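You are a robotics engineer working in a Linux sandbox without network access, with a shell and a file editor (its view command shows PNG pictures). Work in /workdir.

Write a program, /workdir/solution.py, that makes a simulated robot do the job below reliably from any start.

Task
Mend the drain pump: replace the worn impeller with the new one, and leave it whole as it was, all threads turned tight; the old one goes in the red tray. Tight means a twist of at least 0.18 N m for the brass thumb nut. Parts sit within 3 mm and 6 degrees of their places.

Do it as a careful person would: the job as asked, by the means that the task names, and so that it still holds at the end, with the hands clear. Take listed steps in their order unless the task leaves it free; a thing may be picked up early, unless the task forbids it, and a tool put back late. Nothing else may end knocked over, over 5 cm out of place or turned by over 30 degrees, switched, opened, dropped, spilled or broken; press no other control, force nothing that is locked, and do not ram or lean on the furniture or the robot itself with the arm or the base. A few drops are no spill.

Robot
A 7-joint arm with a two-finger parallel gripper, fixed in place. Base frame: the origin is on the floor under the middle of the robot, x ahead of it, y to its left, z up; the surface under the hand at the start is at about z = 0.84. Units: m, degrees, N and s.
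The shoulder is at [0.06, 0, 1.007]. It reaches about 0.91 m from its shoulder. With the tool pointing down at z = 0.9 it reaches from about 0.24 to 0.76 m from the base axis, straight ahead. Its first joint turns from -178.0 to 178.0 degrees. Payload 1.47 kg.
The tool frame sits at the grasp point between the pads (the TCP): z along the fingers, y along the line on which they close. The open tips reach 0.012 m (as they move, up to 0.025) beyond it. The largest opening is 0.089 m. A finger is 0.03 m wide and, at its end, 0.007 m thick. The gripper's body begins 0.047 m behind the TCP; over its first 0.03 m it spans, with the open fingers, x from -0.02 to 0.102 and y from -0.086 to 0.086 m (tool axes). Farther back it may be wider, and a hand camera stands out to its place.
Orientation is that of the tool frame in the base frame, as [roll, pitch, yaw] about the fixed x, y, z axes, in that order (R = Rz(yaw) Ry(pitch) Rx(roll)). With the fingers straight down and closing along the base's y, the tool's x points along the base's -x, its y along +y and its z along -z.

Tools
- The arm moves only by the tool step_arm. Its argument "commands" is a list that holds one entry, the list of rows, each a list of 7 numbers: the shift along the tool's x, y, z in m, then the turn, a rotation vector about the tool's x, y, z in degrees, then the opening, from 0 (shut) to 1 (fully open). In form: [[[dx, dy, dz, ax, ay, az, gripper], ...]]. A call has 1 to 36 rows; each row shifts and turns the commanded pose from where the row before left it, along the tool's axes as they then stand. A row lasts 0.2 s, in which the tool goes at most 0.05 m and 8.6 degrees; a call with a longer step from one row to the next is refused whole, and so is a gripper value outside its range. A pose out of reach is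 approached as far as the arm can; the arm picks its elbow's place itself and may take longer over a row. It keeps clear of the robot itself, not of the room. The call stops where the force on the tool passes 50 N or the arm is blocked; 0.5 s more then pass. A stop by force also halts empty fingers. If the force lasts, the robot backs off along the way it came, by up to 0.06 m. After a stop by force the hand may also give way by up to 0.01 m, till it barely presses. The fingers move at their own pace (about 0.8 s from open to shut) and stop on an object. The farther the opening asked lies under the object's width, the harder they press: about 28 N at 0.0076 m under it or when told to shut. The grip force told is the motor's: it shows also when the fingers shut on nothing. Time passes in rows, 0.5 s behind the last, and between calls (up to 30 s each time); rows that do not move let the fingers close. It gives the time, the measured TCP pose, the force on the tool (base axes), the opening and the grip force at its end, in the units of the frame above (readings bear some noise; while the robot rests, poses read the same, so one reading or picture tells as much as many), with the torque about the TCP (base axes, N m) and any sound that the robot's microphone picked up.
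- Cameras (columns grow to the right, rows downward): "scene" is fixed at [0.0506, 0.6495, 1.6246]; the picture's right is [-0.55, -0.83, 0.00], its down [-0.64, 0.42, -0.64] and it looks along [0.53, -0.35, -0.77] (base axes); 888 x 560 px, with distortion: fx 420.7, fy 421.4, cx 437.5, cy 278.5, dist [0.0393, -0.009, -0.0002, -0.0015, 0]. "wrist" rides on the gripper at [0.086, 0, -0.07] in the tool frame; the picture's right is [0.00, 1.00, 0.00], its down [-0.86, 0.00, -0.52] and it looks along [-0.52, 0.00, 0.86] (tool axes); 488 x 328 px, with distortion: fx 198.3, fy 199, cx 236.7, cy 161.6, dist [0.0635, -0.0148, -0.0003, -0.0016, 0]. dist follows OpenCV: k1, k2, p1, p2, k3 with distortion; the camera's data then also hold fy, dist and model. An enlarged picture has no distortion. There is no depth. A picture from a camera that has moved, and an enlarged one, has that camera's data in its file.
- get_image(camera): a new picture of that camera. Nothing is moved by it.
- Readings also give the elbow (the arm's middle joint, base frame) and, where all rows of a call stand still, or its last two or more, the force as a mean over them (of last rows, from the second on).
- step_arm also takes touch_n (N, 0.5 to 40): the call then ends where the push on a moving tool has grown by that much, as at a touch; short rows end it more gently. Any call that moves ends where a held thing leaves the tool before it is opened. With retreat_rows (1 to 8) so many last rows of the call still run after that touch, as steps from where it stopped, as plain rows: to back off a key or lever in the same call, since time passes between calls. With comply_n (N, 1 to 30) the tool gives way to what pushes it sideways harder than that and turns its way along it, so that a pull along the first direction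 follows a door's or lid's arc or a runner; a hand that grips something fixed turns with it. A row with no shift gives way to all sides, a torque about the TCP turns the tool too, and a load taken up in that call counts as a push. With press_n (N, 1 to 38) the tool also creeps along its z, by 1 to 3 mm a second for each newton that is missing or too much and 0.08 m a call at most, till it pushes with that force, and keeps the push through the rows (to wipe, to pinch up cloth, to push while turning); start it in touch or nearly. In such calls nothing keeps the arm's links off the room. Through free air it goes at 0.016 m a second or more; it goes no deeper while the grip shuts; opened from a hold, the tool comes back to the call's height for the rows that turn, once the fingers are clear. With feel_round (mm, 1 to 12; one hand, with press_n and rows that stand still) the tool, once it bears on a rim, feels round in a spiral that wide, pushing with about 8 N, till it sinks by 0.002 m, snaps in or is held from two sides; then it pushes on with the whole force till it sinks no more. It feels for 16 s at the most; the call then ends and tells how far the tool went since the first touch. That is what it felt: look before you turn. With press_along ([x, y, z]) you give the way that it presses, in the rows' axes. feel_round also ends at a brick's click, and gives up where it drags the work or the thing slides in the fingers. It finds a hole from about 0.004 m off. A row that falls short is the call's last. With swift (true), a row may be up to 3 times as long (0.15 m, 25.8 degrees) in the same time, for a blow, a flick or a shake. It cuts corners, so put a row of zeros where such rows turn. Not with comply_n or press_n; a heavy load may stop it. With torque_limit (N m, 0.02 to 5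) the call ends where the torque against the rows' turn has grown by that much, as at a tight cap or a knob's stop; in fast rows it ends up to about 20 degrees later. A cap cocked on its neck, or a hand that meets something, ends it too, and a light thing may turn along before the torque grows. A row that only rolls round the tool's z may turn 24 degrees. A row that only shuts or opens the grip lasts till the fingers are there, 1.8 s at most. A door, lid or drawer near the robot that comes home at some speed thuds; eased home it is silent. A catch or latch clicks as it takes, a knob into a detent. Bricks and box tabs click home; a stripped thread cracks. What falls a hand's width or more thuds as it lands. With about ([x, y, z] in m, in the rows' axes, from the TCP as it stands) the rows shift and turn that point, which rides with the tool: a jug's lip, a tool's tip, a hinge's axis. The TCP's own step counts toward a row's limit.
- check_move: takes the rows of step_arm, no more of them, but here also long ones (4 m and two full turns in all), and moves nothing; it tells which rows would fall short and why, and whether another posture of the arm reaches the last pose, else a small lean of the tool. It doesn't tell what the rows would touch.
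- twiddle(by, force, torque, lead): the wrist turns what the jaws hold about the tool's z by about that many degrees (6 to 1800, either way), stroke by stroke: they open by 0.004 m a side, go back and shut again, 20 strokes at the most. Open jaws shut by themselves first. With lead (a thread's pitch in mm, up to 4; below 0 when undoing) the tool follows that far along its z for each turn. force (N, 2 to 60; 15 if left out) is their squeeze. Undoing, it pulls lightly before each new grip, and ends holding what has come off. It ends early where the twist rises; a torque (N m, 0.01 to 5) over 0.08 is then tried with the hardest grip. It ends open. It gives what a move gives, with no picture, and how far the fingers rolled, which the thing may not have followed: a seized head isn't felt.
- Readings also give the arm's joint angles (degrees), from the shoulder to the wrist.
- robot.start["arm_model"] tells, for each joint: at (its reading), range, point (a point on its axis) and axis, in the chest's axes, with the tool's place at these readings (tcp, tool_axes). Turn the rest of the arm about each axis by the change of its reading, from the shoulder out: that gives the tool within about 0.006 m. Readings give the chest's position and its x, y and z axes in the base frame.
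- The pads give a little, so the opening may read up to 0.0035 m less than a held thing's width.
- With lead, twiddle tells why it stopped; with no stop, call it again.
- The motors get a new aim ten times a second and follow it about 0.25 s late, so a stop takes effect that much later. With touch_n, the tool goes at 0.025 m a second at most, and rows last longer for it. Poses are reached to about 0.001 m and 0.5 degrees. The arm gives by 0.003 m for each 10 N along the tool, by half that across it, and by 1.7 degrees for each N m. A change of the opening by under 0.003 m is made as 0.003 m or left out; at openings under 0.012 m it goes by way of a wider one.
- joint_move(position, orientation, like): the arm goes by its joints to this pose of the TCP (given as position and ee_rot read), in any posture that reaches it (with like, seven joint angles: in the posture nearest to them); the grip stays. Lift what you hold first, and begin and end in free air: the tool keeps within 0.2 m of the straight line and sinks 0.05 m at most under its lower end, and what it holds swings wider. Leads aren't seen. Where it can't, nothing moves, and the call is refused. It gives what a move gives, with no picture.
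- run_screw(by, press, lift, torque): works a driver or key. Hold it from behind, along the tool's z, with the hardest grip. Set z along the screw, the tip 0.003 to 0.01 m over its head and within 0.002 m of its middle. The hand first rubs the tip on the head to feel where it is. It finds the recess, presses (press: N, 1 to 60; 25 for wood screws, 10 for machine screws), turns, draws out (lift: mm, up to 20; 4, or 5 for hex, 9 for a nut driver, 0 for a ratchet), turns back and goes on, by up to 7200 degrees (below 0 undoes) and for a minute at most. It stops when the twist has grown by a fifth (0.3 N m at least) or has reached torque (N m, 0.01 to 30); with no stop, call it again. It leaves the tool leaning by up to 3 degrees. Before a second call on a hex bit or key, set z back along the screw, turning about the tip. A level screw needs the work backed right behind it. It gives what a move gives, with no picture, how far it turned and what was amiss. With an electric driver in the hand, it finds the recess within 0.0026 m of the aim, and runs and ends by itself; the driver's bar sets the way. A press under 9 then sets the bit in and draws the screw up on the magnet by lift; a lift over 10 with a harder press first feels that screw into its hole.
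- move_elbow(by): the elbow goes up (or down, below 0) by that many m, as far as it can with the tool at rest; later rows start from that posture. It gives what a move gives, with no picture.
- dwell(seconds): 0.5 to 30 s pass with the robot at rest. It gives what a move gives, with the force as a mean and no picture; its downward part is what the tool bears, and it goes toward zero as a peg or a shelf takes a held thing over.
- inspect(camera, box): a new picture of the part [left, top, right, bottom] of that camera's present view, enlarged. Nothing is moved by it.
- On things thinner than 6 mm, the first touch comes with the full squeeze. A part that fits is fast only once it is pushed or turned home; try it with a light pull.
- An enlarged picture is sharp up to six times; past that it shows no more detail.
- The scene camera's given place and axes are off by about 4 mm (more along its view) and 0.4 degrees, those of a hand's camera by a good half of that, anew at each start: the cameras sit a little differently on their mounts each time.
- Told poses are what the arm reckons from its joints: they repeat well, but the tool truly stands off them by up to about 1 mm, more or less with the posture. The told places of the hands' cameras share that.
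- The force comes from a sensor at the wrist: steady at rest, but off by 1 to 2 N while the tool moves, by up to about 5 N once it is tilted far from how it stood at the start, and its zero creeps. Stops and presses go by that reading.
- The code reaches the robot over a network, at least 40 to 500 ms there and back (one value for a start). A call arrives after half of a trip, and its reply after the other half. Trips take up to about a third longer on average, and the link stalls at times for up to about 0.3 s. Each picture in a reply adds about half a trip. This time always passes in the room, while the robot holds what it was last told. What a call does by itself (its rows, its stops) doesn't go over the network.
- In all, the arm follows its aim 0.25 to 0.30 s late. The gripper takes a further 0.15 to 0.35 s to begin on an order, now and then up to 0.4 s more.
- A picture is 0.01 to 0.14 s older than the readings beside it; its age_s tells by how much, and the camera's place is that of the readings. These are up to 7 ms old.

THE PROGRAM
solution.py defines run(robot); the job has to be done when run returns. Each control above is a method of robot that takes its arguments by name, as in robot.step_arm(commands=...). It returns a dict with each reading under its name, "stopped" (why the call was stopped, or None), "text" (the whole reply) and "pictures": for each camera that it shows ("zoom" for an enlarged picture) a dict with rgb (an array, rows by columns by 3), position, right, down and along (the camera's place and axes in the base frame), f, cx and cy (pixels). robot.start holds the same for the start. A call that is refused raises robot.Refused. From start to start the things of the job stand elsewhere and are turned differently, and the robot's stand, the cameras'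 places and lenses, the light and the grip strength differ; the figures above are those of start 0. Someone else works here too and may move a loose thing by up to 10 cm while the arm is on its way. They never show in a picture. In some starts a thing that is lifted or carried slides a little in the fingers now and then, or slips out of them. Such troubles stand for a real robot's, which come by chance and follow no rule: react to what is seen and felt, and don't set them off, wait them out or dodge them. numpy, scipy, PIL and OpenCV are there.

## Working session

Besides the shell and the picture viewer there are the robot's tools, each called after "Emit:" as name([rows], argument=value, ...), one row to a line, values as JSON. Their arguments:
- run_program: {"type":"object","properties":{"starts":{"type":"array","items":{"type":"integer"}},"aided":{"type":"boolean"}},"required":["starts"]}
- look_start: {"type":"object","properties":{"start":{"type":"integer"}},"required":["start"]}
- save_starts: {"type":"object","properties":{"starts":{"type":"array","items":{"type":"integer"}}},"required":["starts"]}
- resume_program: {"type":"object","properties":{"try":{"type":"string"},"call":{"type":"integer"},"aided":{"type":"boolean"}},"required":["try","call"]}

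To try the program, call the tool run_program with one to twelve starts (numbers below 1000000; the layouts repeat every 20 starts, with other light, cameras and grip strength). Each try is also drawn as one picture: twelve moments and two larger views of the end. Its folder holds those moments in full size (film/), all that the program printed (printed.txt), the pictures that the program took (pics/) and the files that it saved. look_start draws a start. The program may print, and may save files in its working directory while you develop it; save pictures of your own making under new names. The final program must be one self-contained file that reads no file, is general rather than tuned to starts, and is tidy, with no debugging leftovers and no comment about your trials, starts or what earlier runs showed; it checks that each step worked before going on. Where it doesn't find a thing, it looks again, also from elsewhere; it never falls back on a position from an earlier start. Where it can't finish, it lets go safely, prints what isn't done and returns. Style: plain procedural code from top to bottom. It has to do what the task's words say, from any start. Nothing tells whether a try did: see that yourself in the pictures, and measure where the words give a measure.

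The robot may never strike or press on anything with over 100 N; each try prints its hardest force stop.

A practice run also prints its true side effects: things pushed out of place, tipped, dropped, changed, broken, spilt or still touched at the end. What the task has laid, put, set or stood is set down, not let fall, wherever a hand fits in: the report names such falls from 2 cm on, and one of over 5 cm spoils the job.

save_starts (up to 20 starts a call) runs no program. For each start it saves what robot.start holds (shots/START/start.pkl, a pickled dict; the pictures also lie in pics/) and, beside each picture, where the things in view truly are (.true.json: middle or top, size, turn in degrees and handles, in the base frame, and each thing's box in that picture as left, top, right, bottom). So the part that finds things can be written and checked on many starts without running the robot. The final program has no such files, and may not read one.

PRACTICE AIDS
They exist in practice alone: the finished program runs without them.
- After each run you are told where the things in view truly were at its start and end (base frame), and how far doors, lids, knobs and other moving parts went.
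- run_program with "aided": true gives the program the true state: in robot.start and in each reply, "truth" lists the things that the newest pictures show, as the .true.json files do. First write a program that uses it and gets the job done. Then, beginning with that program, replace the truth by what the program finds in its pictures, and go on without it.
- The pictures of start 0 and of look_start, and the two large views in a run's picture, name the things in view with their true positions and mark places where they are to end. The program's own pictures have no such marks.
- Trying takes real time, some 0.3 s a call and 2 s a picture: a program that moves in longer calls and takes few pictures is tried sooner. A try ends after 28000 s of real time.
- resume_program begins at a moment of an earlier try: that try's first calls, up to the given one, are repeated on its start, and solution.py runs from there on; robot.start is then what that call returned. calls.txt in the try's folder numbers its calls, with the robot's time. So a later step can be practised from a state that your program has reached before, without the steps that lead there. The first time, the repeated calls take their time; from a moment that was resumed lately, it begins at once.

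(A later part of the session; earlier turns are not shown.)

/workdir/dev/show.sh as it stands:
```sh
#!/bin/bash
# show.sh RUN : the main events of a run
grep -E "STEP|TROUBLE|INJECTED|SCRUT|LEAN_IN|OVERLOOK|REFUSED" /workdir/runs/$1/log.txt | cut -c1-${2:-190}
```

Emit:
run_program(starts=[112,113,114,115,116,117,118,119,124,125,126,121])

```text
start 112: the program ran to its end; ended at 1552 s after 834 calls; force stops 1, the hardest at 50 N; side effects: none; picture: runs/021_start112/film.png
truly, at the start (base frame, m): new impeller middle [0.61, 0.32, 0.852], turned -70.0 degrees; red pump gasket middle [0.63, 0.12, 0.921], turned -90.0 degrees; grey pump chamber middle [0.63, 0.118, 0.937], turned -90.0 degrees; cream wear plate middle [0.63, 0.12, 0.954], turned -90.0 degrees; blue pump cover middle [0.63, 0.12, 0.97], turned -90.0 degrees; brass thumb nut middle [0.63, 0.168, 0.973], turned -90.0 degrees; brass thumb nut middle [0.63, 0.072, 0.973], turned -90.0 degrees; pump scrap top [0.616, -0.061, 0.844], turned -88.0 degrees; green spares tray middle [0.61, 0.32, 0.847], turned -90.0 degrees; drain pump motor middle [0.63, 0.12, 0.905], turned -90.0 degrees
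truly, at the end (base frame, m): new impeller middle [0.63, 0.12, 0.929], turned -90.0 degrees; red pump gasket middle [0.629, 0.12, 0.921], turned -90.0 degrees; grey pump chamber middle [0.63, 0.117, 0.937], turned -90.0 degrees; cream wear plate middle [0.629, 0.119, 0.954], turned -90.0 degrees; blue pump cover middle [0.629, 0.12, 0.97], turned -90.0 degrees; yellow shaft cap middle [0.629, 0.12, 0.944], turned -120.0 degrees; brass thumb nut middle [0.63, 0.168, 0.973], turned 7.0 degrees; brass thumb nut middle [0.629, 0.072, 0.973], turned 139.0 degrees; worn impeller middle [0.616, -0.062, 0.852], turned -87.0 degrees; pump scrap top [0.616, -0.061, 0.844], turned -88.0 degrees; drain pump motor middle [0.629, 0.12, 0.905], turned -90.0 degrees; red tray middle [0.616, -0.061, 0.852], turned -88.0 degrees; green spares tray middle [0.61, 0.32, 0.847], turned -90.0 degrees; drain pump leaflet middle [0.943, 0.025, 0.973], turned -90.0 degrees; stud press lever middle [0.806, 0.51, 1.162], turned to -0.0 degrees (shut 0.0, open 38.0); sponge middle [0.88, 0.3, 0.856]
truly, parts that move: stud press lever turns from 0 (shut) to 38 (open) degrees: -0 at the start, -0 to -0 on the way, -0 at the end; stud press ram slides from 0 (shut) to 46 (open) mm: -0 at the start, -0 to -0 on the way, -0 at the end
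Trouble: the right nut slipped out of the fingers.
Trouble: the chamber slipped out of the fingers.
Trouble: the cover is not where it was.
The pump is mended.

start 113: the program ran to its end; ended at 1095 s after 771 calls; force stops 0; side effects: none; picture: runs/021_start113/film.png
truly, at the start (base frame, m): new impeller middle [0.61, 0.27, 0.852], turned -70.0 degrees; red pump gasket middle [0.63, 0.07, 0.921], turned -90.0 degrees; grey pump chamber middle [0.63, 0.068, 0.937], turned -90.0 degrees; cream wear plate middle [0.63, 0.07, 0.954], turned -90.0 degrees; blue pump cover middle [0.63, 0.07, 0.97], turned -90.0 degrees; brass thumb nut middle [0.63, 0.118, 0.973], turned -90.0 degrees; brass thumb nut middle [0.63, 0.022, 0.973], turned -90.0 degrees; pump scrap top [0.622, -0.125, 0.844], turned -81.0 degrees
truly, at the end (base frame, m): red pump gasket middle [0.627, 0.07, 0.921], turned -90.0 degrees; grey pump chamber middle [0.627, 0.067, 0.937], turned -90.0 degrees; cream wear plate middle [0.628, 0.07, 0.954], turned -90.0 degrees; blue pump cover middle [0.628, 0.069, 0.97], turned -90.0 degrees; yellow shaft cap middle [0.627, 0.07, 0.944], turned -135.0 degrees; brass thumb nut middle [0.627, 0.118, 0.973], turned 42.0 degrees; brass thumb nut middle [0.627, 0.022, 0.973], turned 35.0 degrees; worn impeller middle [0.623, -0.125, 0.852], turned -81.0 degrees; pump scrap top [0.622, -0.125, 0.844], turned -81.0 degrees; drain pump motor middle [0.627, 0.07, 0.905], turned -90.0 degrees; red tray middle [0.622, -0.125, 0.852], turned -81.0 degrees; green spares tray middle [0.61, 0.27, 0.847], turned -90.0 degrees; drain pump leaflet middle [0.955, -0.028, 0.973], turned -90.0 degrees; spray bottle trigger middle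 [1.0, 0.234, 1.065], turned to -0.0 degrees (shut 0.0, open 20.0); stud press lever middle [0.806, 0.46, 1.162], turned to -0.0 degrees (shut 0.0, open 38.0); sponge middle [0.88, 0.25, 0.856]
truly, parts that move: spray bottle trigger turns from 0 (shut) to 20 (open) degrees: -0 at the start, -0 to -0 on the way, -0 at the end; stud press lever turns from 0 (shut) to 38 (open) degrees: -0 at the start, -0 to -0 on the way, -0 at the end; bag sealer arm turns from 0 (shut) to 24 (open) degrees: -0 at the start, -0 to -0 on the way, -0 at the end; stud press ram slides from 0 (shut) to 46 (open) mm: -0 at the start, -0 to -0 on the way, -0 at the end
The pump is mended.

start 114: the program ran to its end; ended at 1308 s after 793 calls; force stops 0; side effects: none; picture: runs/021_start114/film.png
truly, at the start (base frame, m): new impeller middle [0.51, 0.37, 0.852], turned -70.0 degrees; red pump gasket middle [0.53, 0.17, 0.921], turned -90.0 degrees; grey pump chamber middle [0.53, 0.168, 0.937], turned -90.0 degrees; cream wear plate middle [0.53, 0.17, 0.954], turned -90.0 degrees; blue pump cover middle [0.53, 0.17, 0.97], turned -90.0 degrees; brass thumb nut middle [0.53, 0.218, 0.973], turned -90.0 degrees; brass thumb nut middle [0.53, 0.122, 0.973], turned -90.0 degrees; pump scrap top [0.485, -0.033, 0.844], turned -78.0 degrees; red tray middle [0.485, -0.033, 0.852], turned -78.0 degrees; drain pump motor middle [0.53, 0.17, 0.905], turned -90.0 degrees
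truly, at the end (base frame, m): red pump gasket middle [0.528, 0.169, 0.921], turned -90.0 degrees; grey pump chamber middle [0.528, 0.165, 0.937], turned -90.0 degrees; cream wear plate middle [0.527, 0.168, 0.954], turned -90.0 degrees; blue pump cover middle [0.528, 0.169, 0.97], turned -90.0 degrees; yellow shaft cap middle [0.528, 0.169, 0.944], turned -119.0 degrees; brass thumb nut middle [0.528, 0.217, 0.973], turned 12.0 degrees; brass thumb nut middle [0.527, 0.121, 0.973], turned 42.0 degrees; worn impeller middle [0.485, -0.033, 0.852], turned -79.0 degrees; pump scrap top [0.485, -0.033, 0.844], turned -78.0 degrees; drain pump motor middle [0.528, 0.169, 0.905], turned -90.0 degrees; red tray middle [0.485, -0.033, 0.852], turned -78.0 degrees; green spares tray middle [0.51, 0.37, 0.847], turned -90.0 degrees; drain pump leaflet middle [0.855, 0.072, 0.973], turned -90.0 degrees; spray bottle trigger middle [0.9, 0.334, 1.065], turned to -0.0 degrees (shut 0.0, open 20.0); stud press lever middle [0.706, 0.56, 1.162], turned to -0.0 degrees (shut 0.0, open 38.0); sponge middle [0.78, 0.35, 0.856]
truly, parts that move: spray bottle trigger turns from 0 (shut) to 20 (open) degrees: -0 at the start, -0 to -0 on the way, -0 at the end; stud press lever turns from 0 (shut) to 38 (open) degrees: -0 at the start, -0 to -0 on the way, -0 at the end; bag sealer arm turns from 0 (shut) to 24 (open) degrees: -0 at the start, -0 to -0 on the way, -0 at the end; stud press ram slides from 0 (shut) to 46 (open) mm: -0 at the start, -0 to -0 on the way, -0 at the end
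Trouble: the left nut slipped out of the fingers.
Trouble: the left nut is not where it was.
Trouble: the right nut slipped out of the fingers.
The pump is mended.

start 115: the program ran to its end; ended at 489 s after 266 calls; force stops 0; side effects: none; picture: runs/021_start115/film.png
truly, at the start (base frame, m): new impeller middle [0.61, 0.32, 0.852], turned -70.0 degrees; red pump gasket middle [0.63, 0.12, 0.921], turned -90.0 degrees; grey pump chamber middle [0.63, 0.118, 0.937], turned -90.0 degrees; cream wear plate middle [0.63, 0.12, 0.954], turned -90.0 degrees; blue pump cover middle [0.63, 0.12, 0.97], turned -90.0 degrees; brass thumb nut middle [0.63, 0.168, 0.973], turned -90.0 degrees; brass thumb nut middle [0.63, 0.072, 0.973], turned -90.0 degrees; pump scrap top [0.624, -0.078, 0.844], turned -86.0 degrees
truly, at the end (base frame, m): new impeller middle [0.61, 0.32, 0.852], turned -70.0 degrees; red pump gasket middle [0.63, 0.124, 0.921], turned -90.0 degrees; grey pump chamber middle [0.63, 0.122, 0.937], turned -90.0 degrees; cream wear plate middle [0.405, 0.181, 0.843], turned -90.0 degrees; blue pump cover middle [0.406, -0.02, 0.853], turned -90.0 degrees; yellow shaft cap middle [0.631, 0.125, 0.944], turned -90.0 degrees; brass thumb nut middle [0.49, 0.192, 0.85], turned 42.0 degrees; brass thumb nut middle [0.491, 0.028, 0.85], turned 59.0 degrees; pump scrap top [0.624, -0.078, 0.844], turned -86.0 degrees; drain pump motor middle [0.631, 0.125, 0.905], turned -90.0 degrees; green spares tray middle [0.61, 0.32, 0.847], turned -90.0 degrees; red tray middle [0.624, -0.078, 0.852], turned -86.0 degrees; press stud middle [0.73, 0.42, 0.842], turned 90.0 degrees; drain pump leaflet middle [0.955, 0.022, 0.973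], turned -90.0 degrees; press stud middle [0.73, 0.455, 0.842], turned 90.0 degrees; spray bottle trigger middle [1.0, 0.284, 1.065], turned to -0.0 degrees (shut 0.0, open 20.0)
truly, parts that move: spray bottle trigger turns from 0 (shut) to 20 (open) degrees: -0 at the start, -0 to -0 on the way, -0 at the end; stud press lever turns from 0 (shut) to 38 (open) degrees: -0 at the start, -0 to -0 on the way, -0 at the end; bag sealer arm turns from 0 (shut) to 24 (open) degrees: -0 at the start, -0 to -0 on the way, -0 at the end
Trouble: the chamber is not where it was.
Trouble: the hand met something on its way.
Trouble: a place is out of reach.
Trouble: a place is out of reach.
Trouble: a place is out of reach.
Trouble: a place is out of reach.
Trouble: a place is out of reach.
Trouble: a place is out of reach.
Trouble: a place is out of reach.
Trouble: a place is out of reach.
Not done: take off the chamber; take off the cap; put the worn impeller in the red tray; fit the new impeller; push on the cap; put back the chamber; put back the wear plate; put back the cover; screw on the left nut; screw on the right nut; tighten the left nut; tighten the right nut; check the pump.

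start 116: the program ran to its end; ended at 1138 s after 715 calls; force stops 0; side effects: none; picture: runs/021_start116/film.png
truly, at the start (base frame, m): new impeller middle [0.56, 0.42, 0.852], turned -70.0 degrees; red pump gasket middle [0.58, 0.22, 0.921], turned -90.0 degrees; grey pump chamber middle [0.58, 0.218, 0.937], turned -90.0 degrees; cream wear plate middle [0.58, 0.22, 0.954], turned -90.0 degrees; blue pump cover middle [0.58, 0.22, 0.97], turned -90.0 degrees; brass thumb nut middle [0.58, 0.268, 0.973], turned -90.0 degrees; brass thumb nut middle [0.58, 0.172, 0.973], turned -90.0 degrees; pump scrap top [0.535, 0.012, 0.844], turned -99.0 degrees; red tray middle [0.535, 0.012, 0.852], turned -99.0 degrees; drain pump motor middle [0.58, 0.22, 0.905], turned -90.0 degrees
truly, at the end (base frame, m): red pump gasket middle [0.58, 0.22, 0.921], turned -90.0 degrees; grey pump chamber middle [0.58, 0.217, 0.937], turned -90.0 degrees; cream wear plate middle [0.58, 0.22, 0.954], turned -90.0 degrees; blue pump cover middle [0.58, 0.219, 0.97], turned -90.0 degrees; yellow shaft cap middle [0.579, 0.22, 0.944], turned -120.0 degrees; brass thumb nut middle [0.58, 0.268, 0.973], turned 27.0 degrees; brass thumb nut middle [0.579, 0.172, 0.973], turned 39.0 degrees; worn impeller middle [0.536, 0.013, 0.852], turned 82.0 degrees; pump scrap top [0.535, 0.012, 0.844], turned -99.0 degrees; drain pump motor middle [0.579, 0.22, 0.905], turned -90.0 degrees; green spares tray middle [0.56, 0.42, 0.847], turned -90.0 degrees; red tray middle [0.535, 0.012, 0.852], turned -99.0 degrees; drain pump leaflet middle [0.905, 0.122, 0.973], turned -90.0 degrees; sponge middle [0.83, 0.4, 0.856]; press stud middle [0.68, 0.52, 0.842],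 turned 90.0 degrees
truly, parts that move: bag sealer arm turns from 0 (shut) to 24 (open) degrees: -0 at the start, -0 to -0 on the way, -0 at the end; stud press ram slides from 0 (shut) to 46 (open) mm: -0 at the start, -0 to -0 on the way, -0 at the end
The pump is mended.

start 117: the program ran to its end; ended at 1214 s after 705 calls; force stops 0; side effects: none; picture: runs/021_start117/film.png
truly, at the start (base frame, m): new impeller middle [0.51, 0.42, 0.852], turned -70.0 degrees; red pump gasket middle [0.53, 0.22, 0.921], turned -90.0 degrees; grey pump chamber middle [0.53, 0.217, 0.937], turned -90.0 degrees; cream wear plate middle [0.53, 0.22, 0.954], turned -90.0 degrees; blue pump cover middle [0.53, 0.22, 0.97], turned -90.0 degrees; brass thumb nut middle [0.53, 0.268, 0.973], turned -90.0 degrees; brass thumb nut middle [0.53, 0.172, 0.973], turned -90.0 degrees; pump scrap top [0.524, 0.023, 0.844], turned -76.0 degrees; drain pump motor middle [0.53, 0.22, 0.905], turned -90.0 degrees; green spares tray middle [0.51, 0.42, 0.847], turned -90.0 degrees; red tray middle [0.524, 0.023, 0.852], turned -76.0 degrees
truly, at the end (base frame, m): red pump gasket middle [0.53, 0.22, 0.921], turned -90.0 degrees; grey pump chamber middle [0.53, 0.217, 0.937], turned -90.0 degrees; cream wear plate middle [0.53, 0.219, 0.954], turned -91.0 degrees; blue pump cover middle [0.53, 0.22, 0.97], turned -91.0 degrees; yellow shaft cap middle [0.53, 0.22, 0.944], turned -120.0 degrees; brass thumb nut middle [0.53, 0.268, 0.973], turned 33.0 degrees; brass thumb nut middle [0.53, 0.172, 0.973], turned 43.0 degrees; worn impeller middle [0.523, 0.021, 0.852], turned -76.0 degrees; pump scrap top [0.524, 0.023, 0.844], turned -76.0 degrees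; drain pump motor middle [0.53, 0.22, 0.905], turned -90.0 degrees; red tray middle [0.524, 0.023, 0.852], turned -76.0 degrees; green spares tray middle [0.51, 0.42, 0.847], turned -90.0 degrees; drain pump leaflet middle [0.855, 0.122, 0.973], turned -90.0 degrees; spray bottle trigger middle [0.9, 0.383, 1.065], turned to -0.0 degrees (shut 0.0, open 20.0); sponge middle [0.78, 0.4, 0.856]; press stud middle [0.63, 0.52, 0.842], turned 90.0 degrees
truly, parts that move: spray bottle trigger turns from 0 (shut) to 20 (open) degrees: -0 at the start, -0 to -0 on the way, -0 at the end; stud press lever turns from 0 (shut) to 38 (open) degrees: -0 at the start, -0 to -0 on the way, -0 at the end; bag sealer arm turns from 0 (shut) to 24 (open) degrees: -0 at the start, -0 to -0 on the way, -0 at the end; stud press ram slides from 0 (shut) to 46 (open) mm: -0 at the start, -0 to -0 on the way, -0 at the end
Trouble: the wear plate slipped out of the fingers.
The pump is mended.

start 118: the program ran to its end; ended at 1221 s after 713 calls; force stops 0; side effects: none; picture: runs/021_start118/film.png
truly, at the start (base frame, m): new impeller middle [0.56, 0.12, 0.852], turned -70.0 degrees; red pump gasket middle [0.58, -0.08, 0.921], turned -90.0 degrees; grey pump chamber middle [0.58, -0.082, 0.937], turned -90.0 degrees; cream wear plate middle [0.58, -0.08, 0.954], turned -90.0 degrees; blue pump cover middle [0.58, -0.08, 0.97], turned -90.0 degrees; brass thumb nut middle [0.58, -0.032, 0.973], turned -90.0 degrees; brass thumb nut middle [0.58, -0.128, 0.973], turned -90.0 degrees; pump scrap top [0.516, -0.288, 0.844], turned -103.0 degrees; drain pump motor middle [0.58, -0.08, 0.905], turned -90.0 degrees; green spares tray middle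 [0.56, 0.12, 0.847], turned -90.0 degrees
truly, at the end (base frame, m): red pump gasket middle [0.578, -0.08, 0.921], turned -90.0 degrees; grey pump chamber middle [0.578, -0.083, 0.937], turned -90.0 degrees; cream wear plate middle [0.578, -0.08, 0.954], turned -90.0 degrees; blue pump cover middle [0.578, -0.08, 0.97], turned -90.0 degrees; yellow shaft cap middle [0.578, -0.08, 0.944], turned -121.0 degrees; brass thumb nut middle [0.578, -0.032, 0.973], turned 37.0 degrees; brass thumb nut middle [0.578, -0.128, 0.973], turned 41.0 degrees; worn impeller middle [0.518, -0.289, 0.852], turned 77.0 degrees; pump scrap top [0.516, -0.288, 0.844], turned -103.0 degrees; drain pump motor middle [0.578, -0.08, 0.905], turned -90.0 degrees; green spares tray middle [0.56, 0.12, 0.847], turned -90.0 degrees; red tray middle [0.516, -0.288, 0.852], turned -103.0 degrees; drain pump leaflet middle [0.905, -0.175, 0.973], turned -89.0 degrees; spray bottle trigger middle [0.95, 0.084, 1.065], turned to -0.0 degrees (shut 0.0, open 20.0); stud press lever middle [0.756, 0.31, 1.162], turned to -0.0 degrees (shut 0.0, open 38.0); sponge middle [0.83, 0.1, 0.856]
truly, parts that move: spray bottle trigger turns from 0 (shut) to 20 (open) degrees: -0 at the start, -0 to -0 on the way, -0 at the end; stud press lever turns from 0 (shut) to 38 (open) degrees: -0 at the start, -0 to -0 on the way, -0 at the end; bag sealer arm turns from 0 (shut) to 24 (open) degrees: -0 at the start, -0 to -0 on the way, -0 at the end; stud press ram slides from 0 (shut) to 46 (open) mm: -0 at the start, -0 to -0 on the way, -0 at the end
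The pump is mended.

start 119: the program ran to its end; ended at 1103 s after 745 calls; force stops 0; side effects: none; picture: runs/021_start119/film.png
truly, at the start (base frame, m): new impeller middle [0.56, 0.12, 0.852], turned -70.0 degrees; red pump gasket middle [0.58, -0.08, 0.921], turned -90.0 degrees; grey pump chamber middle [0.58, -0.082, 0.937], turned -90.0 degrees; cream wear plate middle [0.58, -0.08, 0.954], turned -90.0 degrees; blue pump cover middle [0.58, -0.08, 0.97], turned -90.0 degrees; brass thumb nut middle [0.58, -0.032, 0.973], turned -90.0 degrees; brass thumb nut middle [0.58, -0.128, 0.973], turned -90.0 degrees; pump scrap top [0.541, -0.291, 0.844], turned -88.0 degrees; green spares tray middle [0.56, 0.12, 0.847], turned -90.0 degrees; drain pump motor middle [0.58, -0.08, 0.905], turned -90.0 degrees
truly, at the end (base frame, m): red pump gasket middle [0.578, -0.079, 0.921], turned -90.0 degrees; grey pump chamber middle [0.579, -0.082, 0.937], turned -90.0 degrees; cream wear plate middle [0.578, -0.078, 0.954], turned -90.0 degrees; blue pump cover middle [0.579, -0.079, 0.97], turned -90.0 degrees; brass thumb nut middle [0.579, -0.031, 0.973], turned 38.0 degrees; brass thumb nut middle [0.579, -0.127, 0.973], turned 30.0 degrees; worn impeller middle [0.541, -0.292, 0.852], turned -87.0 degrees; pump scrap top [0.541, -0.291, 0.844], turned -88.0 degrees; drain pump motor middle [0.579, -0.079, 0.905], turned -90.0 degrees; green spares tray middle [0.56, 0.12, 0.847], turned -90.0 degrees; red tray middle [0.541, -0.291, 0.852], turned -88.0 degrees; drain pump leaflet middle [0.905, -0.178, 0.973], turned -90.0 degrees; spray bottle trigger middle [0.95, 0.084, 1.065], turned to -0.0 degrees (shut 0.0, open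 20.0); stud press lever middle [0.756, 0.31, 1.162], turned to -0.0 degrees (shut 0.0, open 38.0); sponge middle [0.83, 0.1, 0.856]; press stud middle [0.68, 0.22, 0.842], turned 90.0 degrees
truly, parts that move: spray bottle trigger turns from 0 (shut) to 20 (open) degrees: -0 at the start, -0 to -0 on the way, -0 at the end; stud press lever turns from 0 (shut) to 38 (open) degrees: -0 at the start, -0 to -0 on the way, -0 at the end; bag sealer arm turns from 0 (shut) to 24 (open) degrees: -0 at the start, -0 to -0 on the way, -0 at the end; stud press ram slides from 0 (shut) to 46 (open) mm: -0 at the start, -0 to -0 on the way, -0 at the end
The pump is mended.

start 124: the program ran to its end; ended at 1079 s after 777 calls; force stops 0; side effects: none; picture: runs/021_start124/film.png
truly, at the start (base frame, m): new impeller middle [0.56, 0.37, 0.852], turned -70.0 degrees; red pump gasket middle [0.58, 0.17, 0.921], turned -90.0 degrees; grey pump chamber middle [0.58, 0.168, 0.937], turned -90.0 degrees; cream wear plate middle [0.58, 0.17, 0.954], turned -90.0 degrees; blue pump cover middle [0.58, 0.17, 0.97], turned -90.0 degrees; brass thumb nut middle [0.58, 0.218, 0.973], turned -90.0 degrees; brass thumb nut middle [0.58, 0.122, 0.973], turned -90.0 degrees; pump scrap top [0.57, -0.019, 0.844], turned -74.0 degrees; red tray middle [0.57, -0.019, 0.852], turned -74.0 degrees; drain pump motor middle [0.58, 0.17, 0.905], turned -90.0 degrees
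truly, at the end (base frame, m): red pump gasket middle [0.58, 0.17, 0.921], turned -90.0 degrees; grey pump chamber middle [0.581, 0.168, 0.937], turned -90.0 degrees; cream wear plate middle [0.581, 0.171, 0.954], turned -90.0 degrees; blue pump cover middle [0.581, 0.17, 0.97], turned -90.0 degrees; yellow shaft cap middle [0.58, 0.17, 0.944], turned -121.0 degrees; brass thumb nut middle [0.58, 0.218, 0.973], turned 39.0 degrees; brass thumb nut middle [0.58, 0.122, 0.973], turned 45.0 degrees; worn impeller middle [0.571, -0.021, 0.852], turned -72.0 degrees; pump scrap top [0.57, -0.019, 0.844], turned -74.0 degrees; drain pump motor middle [0.58, 0.17, 0.905], turned -90.0 degrees; red tray middle [0.57, -0.019, 0.852], turned -74.0 degrees; green spares tray middle [0.56, 0.37, 0.847], turned -90.0 degrees; drain pump leaflet middle [0.905, 0.072, 0.973], turned -90.0 degrees; spray bottle trigger middle [0.95, 0.334, 1.065], turned to -0.0 degrees (shut 0.0, open 20.0); sponge middle [0.83, 0.35, 0.856]; press stud middle [0.68, 0.47, 0.842], turned 90.0 degrees
truly, parts that move: spray bottle trigger turns from 0 (shut) to 20 (open) degrees: -0 at the start, -0 to -0 on the way, -0 at the end; stud press lever turns from 0 (shut) to 38 (open) degrees: -0 at the start, -0 to -0 on the way, -0 at the end; bag sealer arm turns from 0 (shut) to 24 (open) degrees: -0 at the start, -0 to -0 on the way, -0 at the end; stud press ram slides from 0 (shut) to 46 (open) mm: -0 at the start, -0 to -0 on the way, -0 at the end
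Trouble: the worn impeller slipped out of the fingers.
Trouble: the cover does not slide down the studs.
The pump is mended.

start 125: the program ran to its end; ended at 1521 s after 884 calls; force stops 0; side effects: none; picture: runs/021_start125/film.png
truly, at the start (base frame, m): new impeller middle [0.622, -0.17, 0.852], turned -115.0 degrees; red pump gasket middle [0.495, -0.325, 0.921], turned -135.0 degrees; grey pump chamber middle [0.493, -0.327, 0.937], turned -135.0 degrees; cream wear plate middle [0.495, -0.325, 0.954], turned -135.0 degrees; blue pump cover middle [0.495, -0.325, 0.97], turned -135.0 degrees; brass thumb nut middle [0.529, -0.291, 0.973], turned -135.0 degrees; brass thumb nut middle [0.461, -0.359, 0.973], turned -135.0 degrees; pump scrap top [0.352, -0.442, 0.844], turned -135.0 degrees; drain pump motor middle [0.495, -0.325, 0.905], turned -135.0 degrees; red tray middle [0.352, -0.442, 0.852], turned -135.0 degrees
truly, at the end (base frame, m): red pump gasket middle [0.496, -0.326, 0.921], turned -135.0 degrees; grey pump chamber middle [0.494, -0.328, 0.937], turned -135.0 degrees; cream wear plate middle [0.496, -0.326, 0.954], turned -135.0 degrees; blue pump cover middle [0.496, -0.326, 0.97], turned -135.0 degrees; yellow shaft cap middle [0.496, -0.326, 0.944], turned 9.0 degrees; brass thumb nut middle [0.53, -0.292, 0.973], turned -11.0 degrees; brass thumb nut middle [0.462, -0.359, 0.973], turned -32.0 degrees; worn impeller middle [0.352, -0.443, 0.852], turned 45.0 degrees; pump scrap top [0.352, -0.442, 0.844], turned -135.0 degrees; drain pump motor middle [0.496, -0.326, 0.905], turned -135.0 degrees; red tray middle [0.352, -0.442, 0.852], turned -135.0 degrees; green spares tray middle [0.622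, -0.17, 0.847], turned -135.0 degrees; drain pump leaflet middle [0.655, -0.624, 0.973], turned -135.0 degrees; spray bottle trigger middle [0.872, -0.472, 1.065], turned to -0.0 degrees (shut 0.0, open 20.0); stud press lever middle [0.895, -0.174, 1.162], turned to -0.0 degrees (shut 0.0, open 38.0); sponge middle [0.799, -0.375, 0.856]
truly, parts that move: spray bottle trigger turns from 0 (shut) to 20 (open) degrees: -0 at the start, -0 to -0 on the way, -0 at the end; stud press lever turns from 0 (shut) to 38 (open) degrees: -0 at the start, -0 to -0 on the way, -0 at the end; bag sealer arm turns from 0 (shut) to 24 (open) degrees: -0 at the start, -0 to -0 on the way, -0 at the end; stud press ram slides from 0 (shut) to 46 (open) mm: -0 at the start, -0 to -0 on the way, -0 at the end
Trouble: the left nut slipped out of the fingers.
Trouble: the left nut is not where it was.
Trouble: the cap does not stand where it was put.
Trouble: the chamber is not where it was.
The pump is mended.

start 126: the program ran to its end; ended at 1275 s after 803 calls; force stops 0; side effects: none; picture: runs/021_start126/film.png
truly, at the start (base frame, m): new impeller middle [0.51, 0.47, 0.852], turned -70.0 degrees; red pump gasket middle [0.53, 0.27, 0.921], turned -90.0 degrees; grey pump chamber middle [0.53, 0.267, 0.937], turned -90.0 degrees; cream wear plate middle [0.53, 0.27, 0.954], turned -90.0 degrees; blue pump cover middle [0.53, 0.27, 0.97], turned -90.0 degrees; brass thumb nut middle [0.53, 0.318, 0.973], turned -90.0 degrees; brass thumb nut middle [0.53, 0.222, 0.973], turned -90.0 degrees; pump scrap top [0.533, 0.082, 0.844], turned -90.0 degrees; drain pump motor middle [0.53, 0.27, 0.905], turned -90.0 degrees; red tray middle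 [0.533, 0.082, 0.852], turned -90.0 degrees; green spares tray middle [0.51, 0.47, 0.847], turned -90.0 degrees
truly, at the end (base frame, m): red pump gasket middle [0.529, 0.268, 0.921], turned -90.0 degrees; grey pump chamber middle [0.529, 0.266, 0.937], turned -90.0 degrees; cream wear plate middle [0.528, 0.269, 0.954], turned -90.0 degrees; blue pump cover middle [0.528, 0.269, 0.97], turned -90.0 degrees; yellow shaft cap middle [0.528, 0.268, 0.944], turned -119.0 degrees; brass thumb nut middle [0.528, 0.316, 0.973], turned -39.0 degrees; brass thumb nut middle [0.528, 0.22, 0.973], turned 77.0 degrees; worn impeller middle [0.534, 0.081, 0.852], turned -90.0 degrees; pump scrap top [0.533, 0.082, 0.844], turned -90.0 degrees; drain pump motor middle [0.528, 0.268, 0.905], turned -90.0 degrees; red tray middle [0.533, 0.082, 0.852], turned -90.0 degrees; green spares tray middle [0.51, 0.47, 0.847], turned -90.0 degrees; drain pump leaflet middle [0.855, 0.172, 0.973], turned -90.0 degrees; spray bottle trigger middle [0.9, 0.433, 1.065], turned to -0.0 degrees (shut 0.0, open 20.0); stud press lever middle [0.706, 0.66, 1.162], turned to -0.0 degrees (shut 0.0, open 38.0); sponge middle [0.78, 0.45, 0.856]
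truly, parts that move: spray bottle trigger turns from 0 (shut) to 20 (open) degrees: -0 at the start, -0 to -0 on the way, -0 at the end; stud press lever turns from 0 (shut) to 38 (open) degrees: -0 at the start, -0 to -0 on the way, -0 at the end; bag sealer arm turns from 0 (shut) to 24 (open) degrees: -0 at the start, -0 to -0 on the way, -0 at the end; stud press ram slides from 0 (shut) to 46 (open) mm: -0 at the start, -0 to -0 on the way, -0 at the end
Trouble: the right nut slipped out of the fingers.
The pump is mended.

start 121: the program ran to its end; ended at 1049 s after 722 calls; force stops 0; side effects: none; picture: runs/021_start121/film.png
truly, at the start (base frame, m): new impeller middle [0.51, 0.37, 0.852], turned -70.0 degrees; red pump gasket middle [0.53, 0.17, 0.921], turned -90.0 degrees; grey pump chamber middle [0.53, 0.168, 0.937], turned -90.0 degrees; cream wear plate middle [0.53, 0.17, 0.954], turned -90.0 degrees; blue pump cover middle [0.53, 0.17, 0.97], turned -90.0 degrees; brass thumb nut middle [0.53, 0.218, 0.973], turned -90.0 degrees; brass thumb nut middle [0.53, 0.122, 0.973], turned -90.0 degrees; pump scrap top [0.526, -0.025, 0.844], turned -99.0 degrees; drain pump motor middle [0.53, 0.17, 0.905], turned -90.0 degrees; red tray middle [0.526, -0.025, 0.852], turned -99.0 degrees; green spares tray middle [0.51, 0.37, 0.847], turned -90.0 degrees
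truly, at the end (base frame, m): red pump gasket middle [0.53, 0.17, 0.921], turned -90.0 degrees; grey pump chamber middle [0.53, 0.167, 0.937], turned -90.0 degrees; cream wear plate middle [0.531, 0.17, 0.954], turned -90.0 degrees; blue pump cover middle [0.53, 0.17, 0.97], turned -90.0 degrees; yellow shaft cap middle [0.53, 0.17, 0.944], turned -120.0 degrees; brass thumb nut middle [0.53, 0.218, 0.973], turned 42.0 degrees; brass thumb nut middle [0.53, 0.122, 0.973], turned 35.0 degrees; worn impeller middle [0.527, -0.026, 0.852], turned 80.0 degrees; pump scrap top [0.526, -0.025, 0.844], turned -99.0 degrees; drain pump motor middle [0.53, 0.17, 0.905], turned -90.0 degrees; red tray middle [0.526, -0.025, 0.852], turned -99.0 degrees; green spares tray middle [0.51, 0.37, 0.847], turned -90.0 degrees; drain pump leaflet middle [0.855, 0.072, 0.973], turned -90.0 degrees; spray bottle trigger middle [0.9, 0.334, 1.065], turned to -0.0 degrees (shut 0.0, open 20.0); stud press lever middle [0.706, 0.56, 1.162], turned to -0.0 degrees (shut 0.0, open 38.0); sponge middle [0.78, 0.35, 0.856]
truly, parts that move: spray bottle trigger turns from 0 (shut) to 20 (open) degrees: -0 at the start, -0 to -0 on the way, -0 at the end; stud press lever turns from 0 (shut) to 38 (open) degrees: -0 at the start, -0 to -0 on the way, -0 at the end; bag sealer arm turns from 0 (shut) to 24 (open) degrees: -0 at the start, -0 to -0 on the way, -0 at the end; stud press ram slides from 0 (shut) to 46 (open) mm: -0 at the start, -0 to -0 on the way, -0 at the end
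The pump is mended.
```

```bash
cd /workdir/dev; ./show.sh 021_start115 200 | tail -22; awk '$1>=218 && $1<=243' ../runs/021_start115/log.txt | cut -c1-260
```

```text
   0    0.0 STEP 0 survey [] cpu 0
  18   34.0 STEP 1 park ['left nut'] cpu 3
  95  168.9 STEP 2 park ['right nut'] cpu 5
 167  298.0 STEP 3 park ['cover'] cpu 6
 198  336.3 STEP 4 park ['wear plate'] cpu 7
 225  376.1 STEP 5 park ['chamber'] cpu 8
 231  382.6 TROUBLE the chamber is not where it was
 235  390.3 OVERLOOK [0 -0 84 | y0 tilt 0] 235
 241  412.8 SCRUT chamber guess [-0 -0 110 | y-14 tilt 178] got [0 -0 111 | y0 tilt 180] mid [-0 -0 98 | y0 tilt 180] TRUE [] from 235 cpu 38
 248  463.9 LEAN_IN chamber [-0 10 111 | y-90 tilt 120] open 0.068 part at [0 -0 111 | y0 tilt 180]
 252  471.9 TROUBLE the hand met something on its way
 259  483.0 TROUBLE a place is out of reach
 260  483.9 TROUBLE a place is out of reach
 261  484.9 TROUBLE a place is out of reach
 262  485.8 TROUBLE a place is out of reach
 263  486.7 TROUBLE a place is out of reach
 264  487.6 TROUBLE a place is out of reach
 265  488.5 TROUBLE a place is out of reach
 266  489.4 TROUBLE a place is out of reach
 266  489.4 STEP 6 rise [] cpu 61
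 218  362.7    . step 12  p [404.9, 181.1, 1019.9] q7 108.4 F [-0.3, 0.0, 0.4] Tz 0.0 w 0.058  
 219  368.4    . step 4 {'touch_n': 4} p [404.6, 181.2, 892.6] q7 110.9 F [-0.3, -0.1, 0.5] Tz 0.0 w 0.058  
 220  368.4   fit plate F (404.6 181.4 869.9 | -0.3 l0.5) q0.92 p0.63  
 220  368.4   fit plate F (404.6 181.4 869.9 | -0.3 l0.5) q0.92 p0.63  
 220  368.4  grasp wear plate True (-0.1 -0.0 22.7 | 90.4 l0.6) slide [-0.1 -0.1 -0. ] [-0.4  0.5 -0.3]
 221  370.6    . step 6 {'touch_n': 3} p [404.9, 181.0, 870.7] q7 111.9 F [-0.4, 0.0, 0.3] Tz 0.0 w 0.058  
 222  372.8    . step 12 {'touch_n': 2.5} p [405.1, 181.0, 862.8] q7 112.4 F [-0.4, -0.2, 1.3] Tz 0.0 w 0.058 STOP ["stopped in row 8: the force on the tool changed by as much as was asked; the commanded pose now lies on the row's line, as far along as the too
 223  374.0    . step 1  p [405.1, 181.0, 862.8] q7 112.4 F [-0.5, 0.1, 0.8] Tz 0.0 w 0.0699  ['mean force: [-0.45, -0.03, 0.8]']
 224  376.1    . step 1 {'touch_n': 6} p [404.8, 180.8, 897.8] q7 110.4 F [-0.3, -0.1, 0.8] Tz -0.01 w 0.0699  
 225  376.1   fit plate U (405.0 181.1 840.3 | -0.2 l0.0) q0.96 p0.59  
 225  376.1   fit plate U (405.0 181.1 840.3 | -0.2 l0.0) q0.96 p0.59  
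 225  376.1   fit plate L (405.0 181.5 839.5 | -0.2 l0.1) q0.95 p0.59  
 225  376.1 STEP 5 park ['chamber'] cpu 8
 226  378.2    . step 5  p [404.7, 181.0, 1019.3] q7 108.3 F [-0.3, 0.1, 0.6] Tz -0.01 w 0.0699  
 227  380.3    . step 3  p [455.1, 265.7, 1019.4] q7 123.4 F [-0.3, 0.0, 0.7] Tz 0.0 w 0.0699  
 229  382.6    . step 6  p [630.8, 120.2, 1018.3] q7 108.3 F [-0.4, -0.1, 0.9] Tz -0.01 w 0.0699  
 230  382.6   fit motor U (630.1 119.6 839.1 | -0.3 l0.1) q0.98 p1.00  
 230  382.6   fit motor U (630.1 119.6 839.1 | -0.3 l0.1) q0.98 p1.00  
 230  382.6   fit motor L (630.1 119.6 839.1 | -0.3 l0.1) q0.99 p1.00  
 231  382.6   fit chamber U (630.0 120.1 922.7 | -0.5 l0.0) q0.82 p0.18  
 231  382.6   fit chamber U (630.0 120.1 922.7 | 179.5 l0.0) q0.79 p0.51  
 231  382.6   fit chamber L (630.0 119.9 923.1 | -0.4 l0.0) q0.81 p0.19  
 231  382.6 TROUBLE the chamber is not where it was
 232  385.3    . step 2  p [630.8, 120.3, 1059.0] q7 108.2 F [-0.4, -0.1, 0.6] Tz -0.01 w 0.0699  
 233  387.0    . step 1  p [630.7, 120.9, 1059.2] q7 108.3 F [-0.5, 0.1, 0.8] Tz -0.01 w 0.0888  ['mean force: [-0.36, 0.07, 0.77]']
 234  390.3    . step 13  p [630.4, 120.9, 1118.4] q7 9.6 F [-0.3, 0.0, 0.4] Tz 0.0 w 0.0888  
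 235  390.3 OVERLOOK [0 -0 84 | y0 tilt 0] 235
 236  406.0    . step 6  p [693.7, 68.5, 1058.4] q7 49.9 F [-0.4, 0.3, 1.0] Tz 0.01 w 0.0888  
 238  409.5    . step 12  p [665.7, 193.5, 1059.8] q7 -30.5 F [-0.5, 0.2, 0.5] Tz 0.01 w 0.0888  
 240  412.8    . step 12  p [548.3, 158.1, 1060.0] q7 -117.3 F [-1.5, 0.5, 1.3] Tz -0.01 w 0.0888  
 241  412.8 SCRUT chamber guess [-0 -0 110 | y-14 tilt 178] got [0 -0 111 | y0 tilt 180] mid [-0 -0 98 | y0 tilt 180] TRUE [] from 235 cpu 38
 242  449.9    . step 31  p [455.3, 264.4, 1019.1] q7 123.3 F [-0.8, 0.5, 0.7] Tz 0.0 w 0.0888  
```

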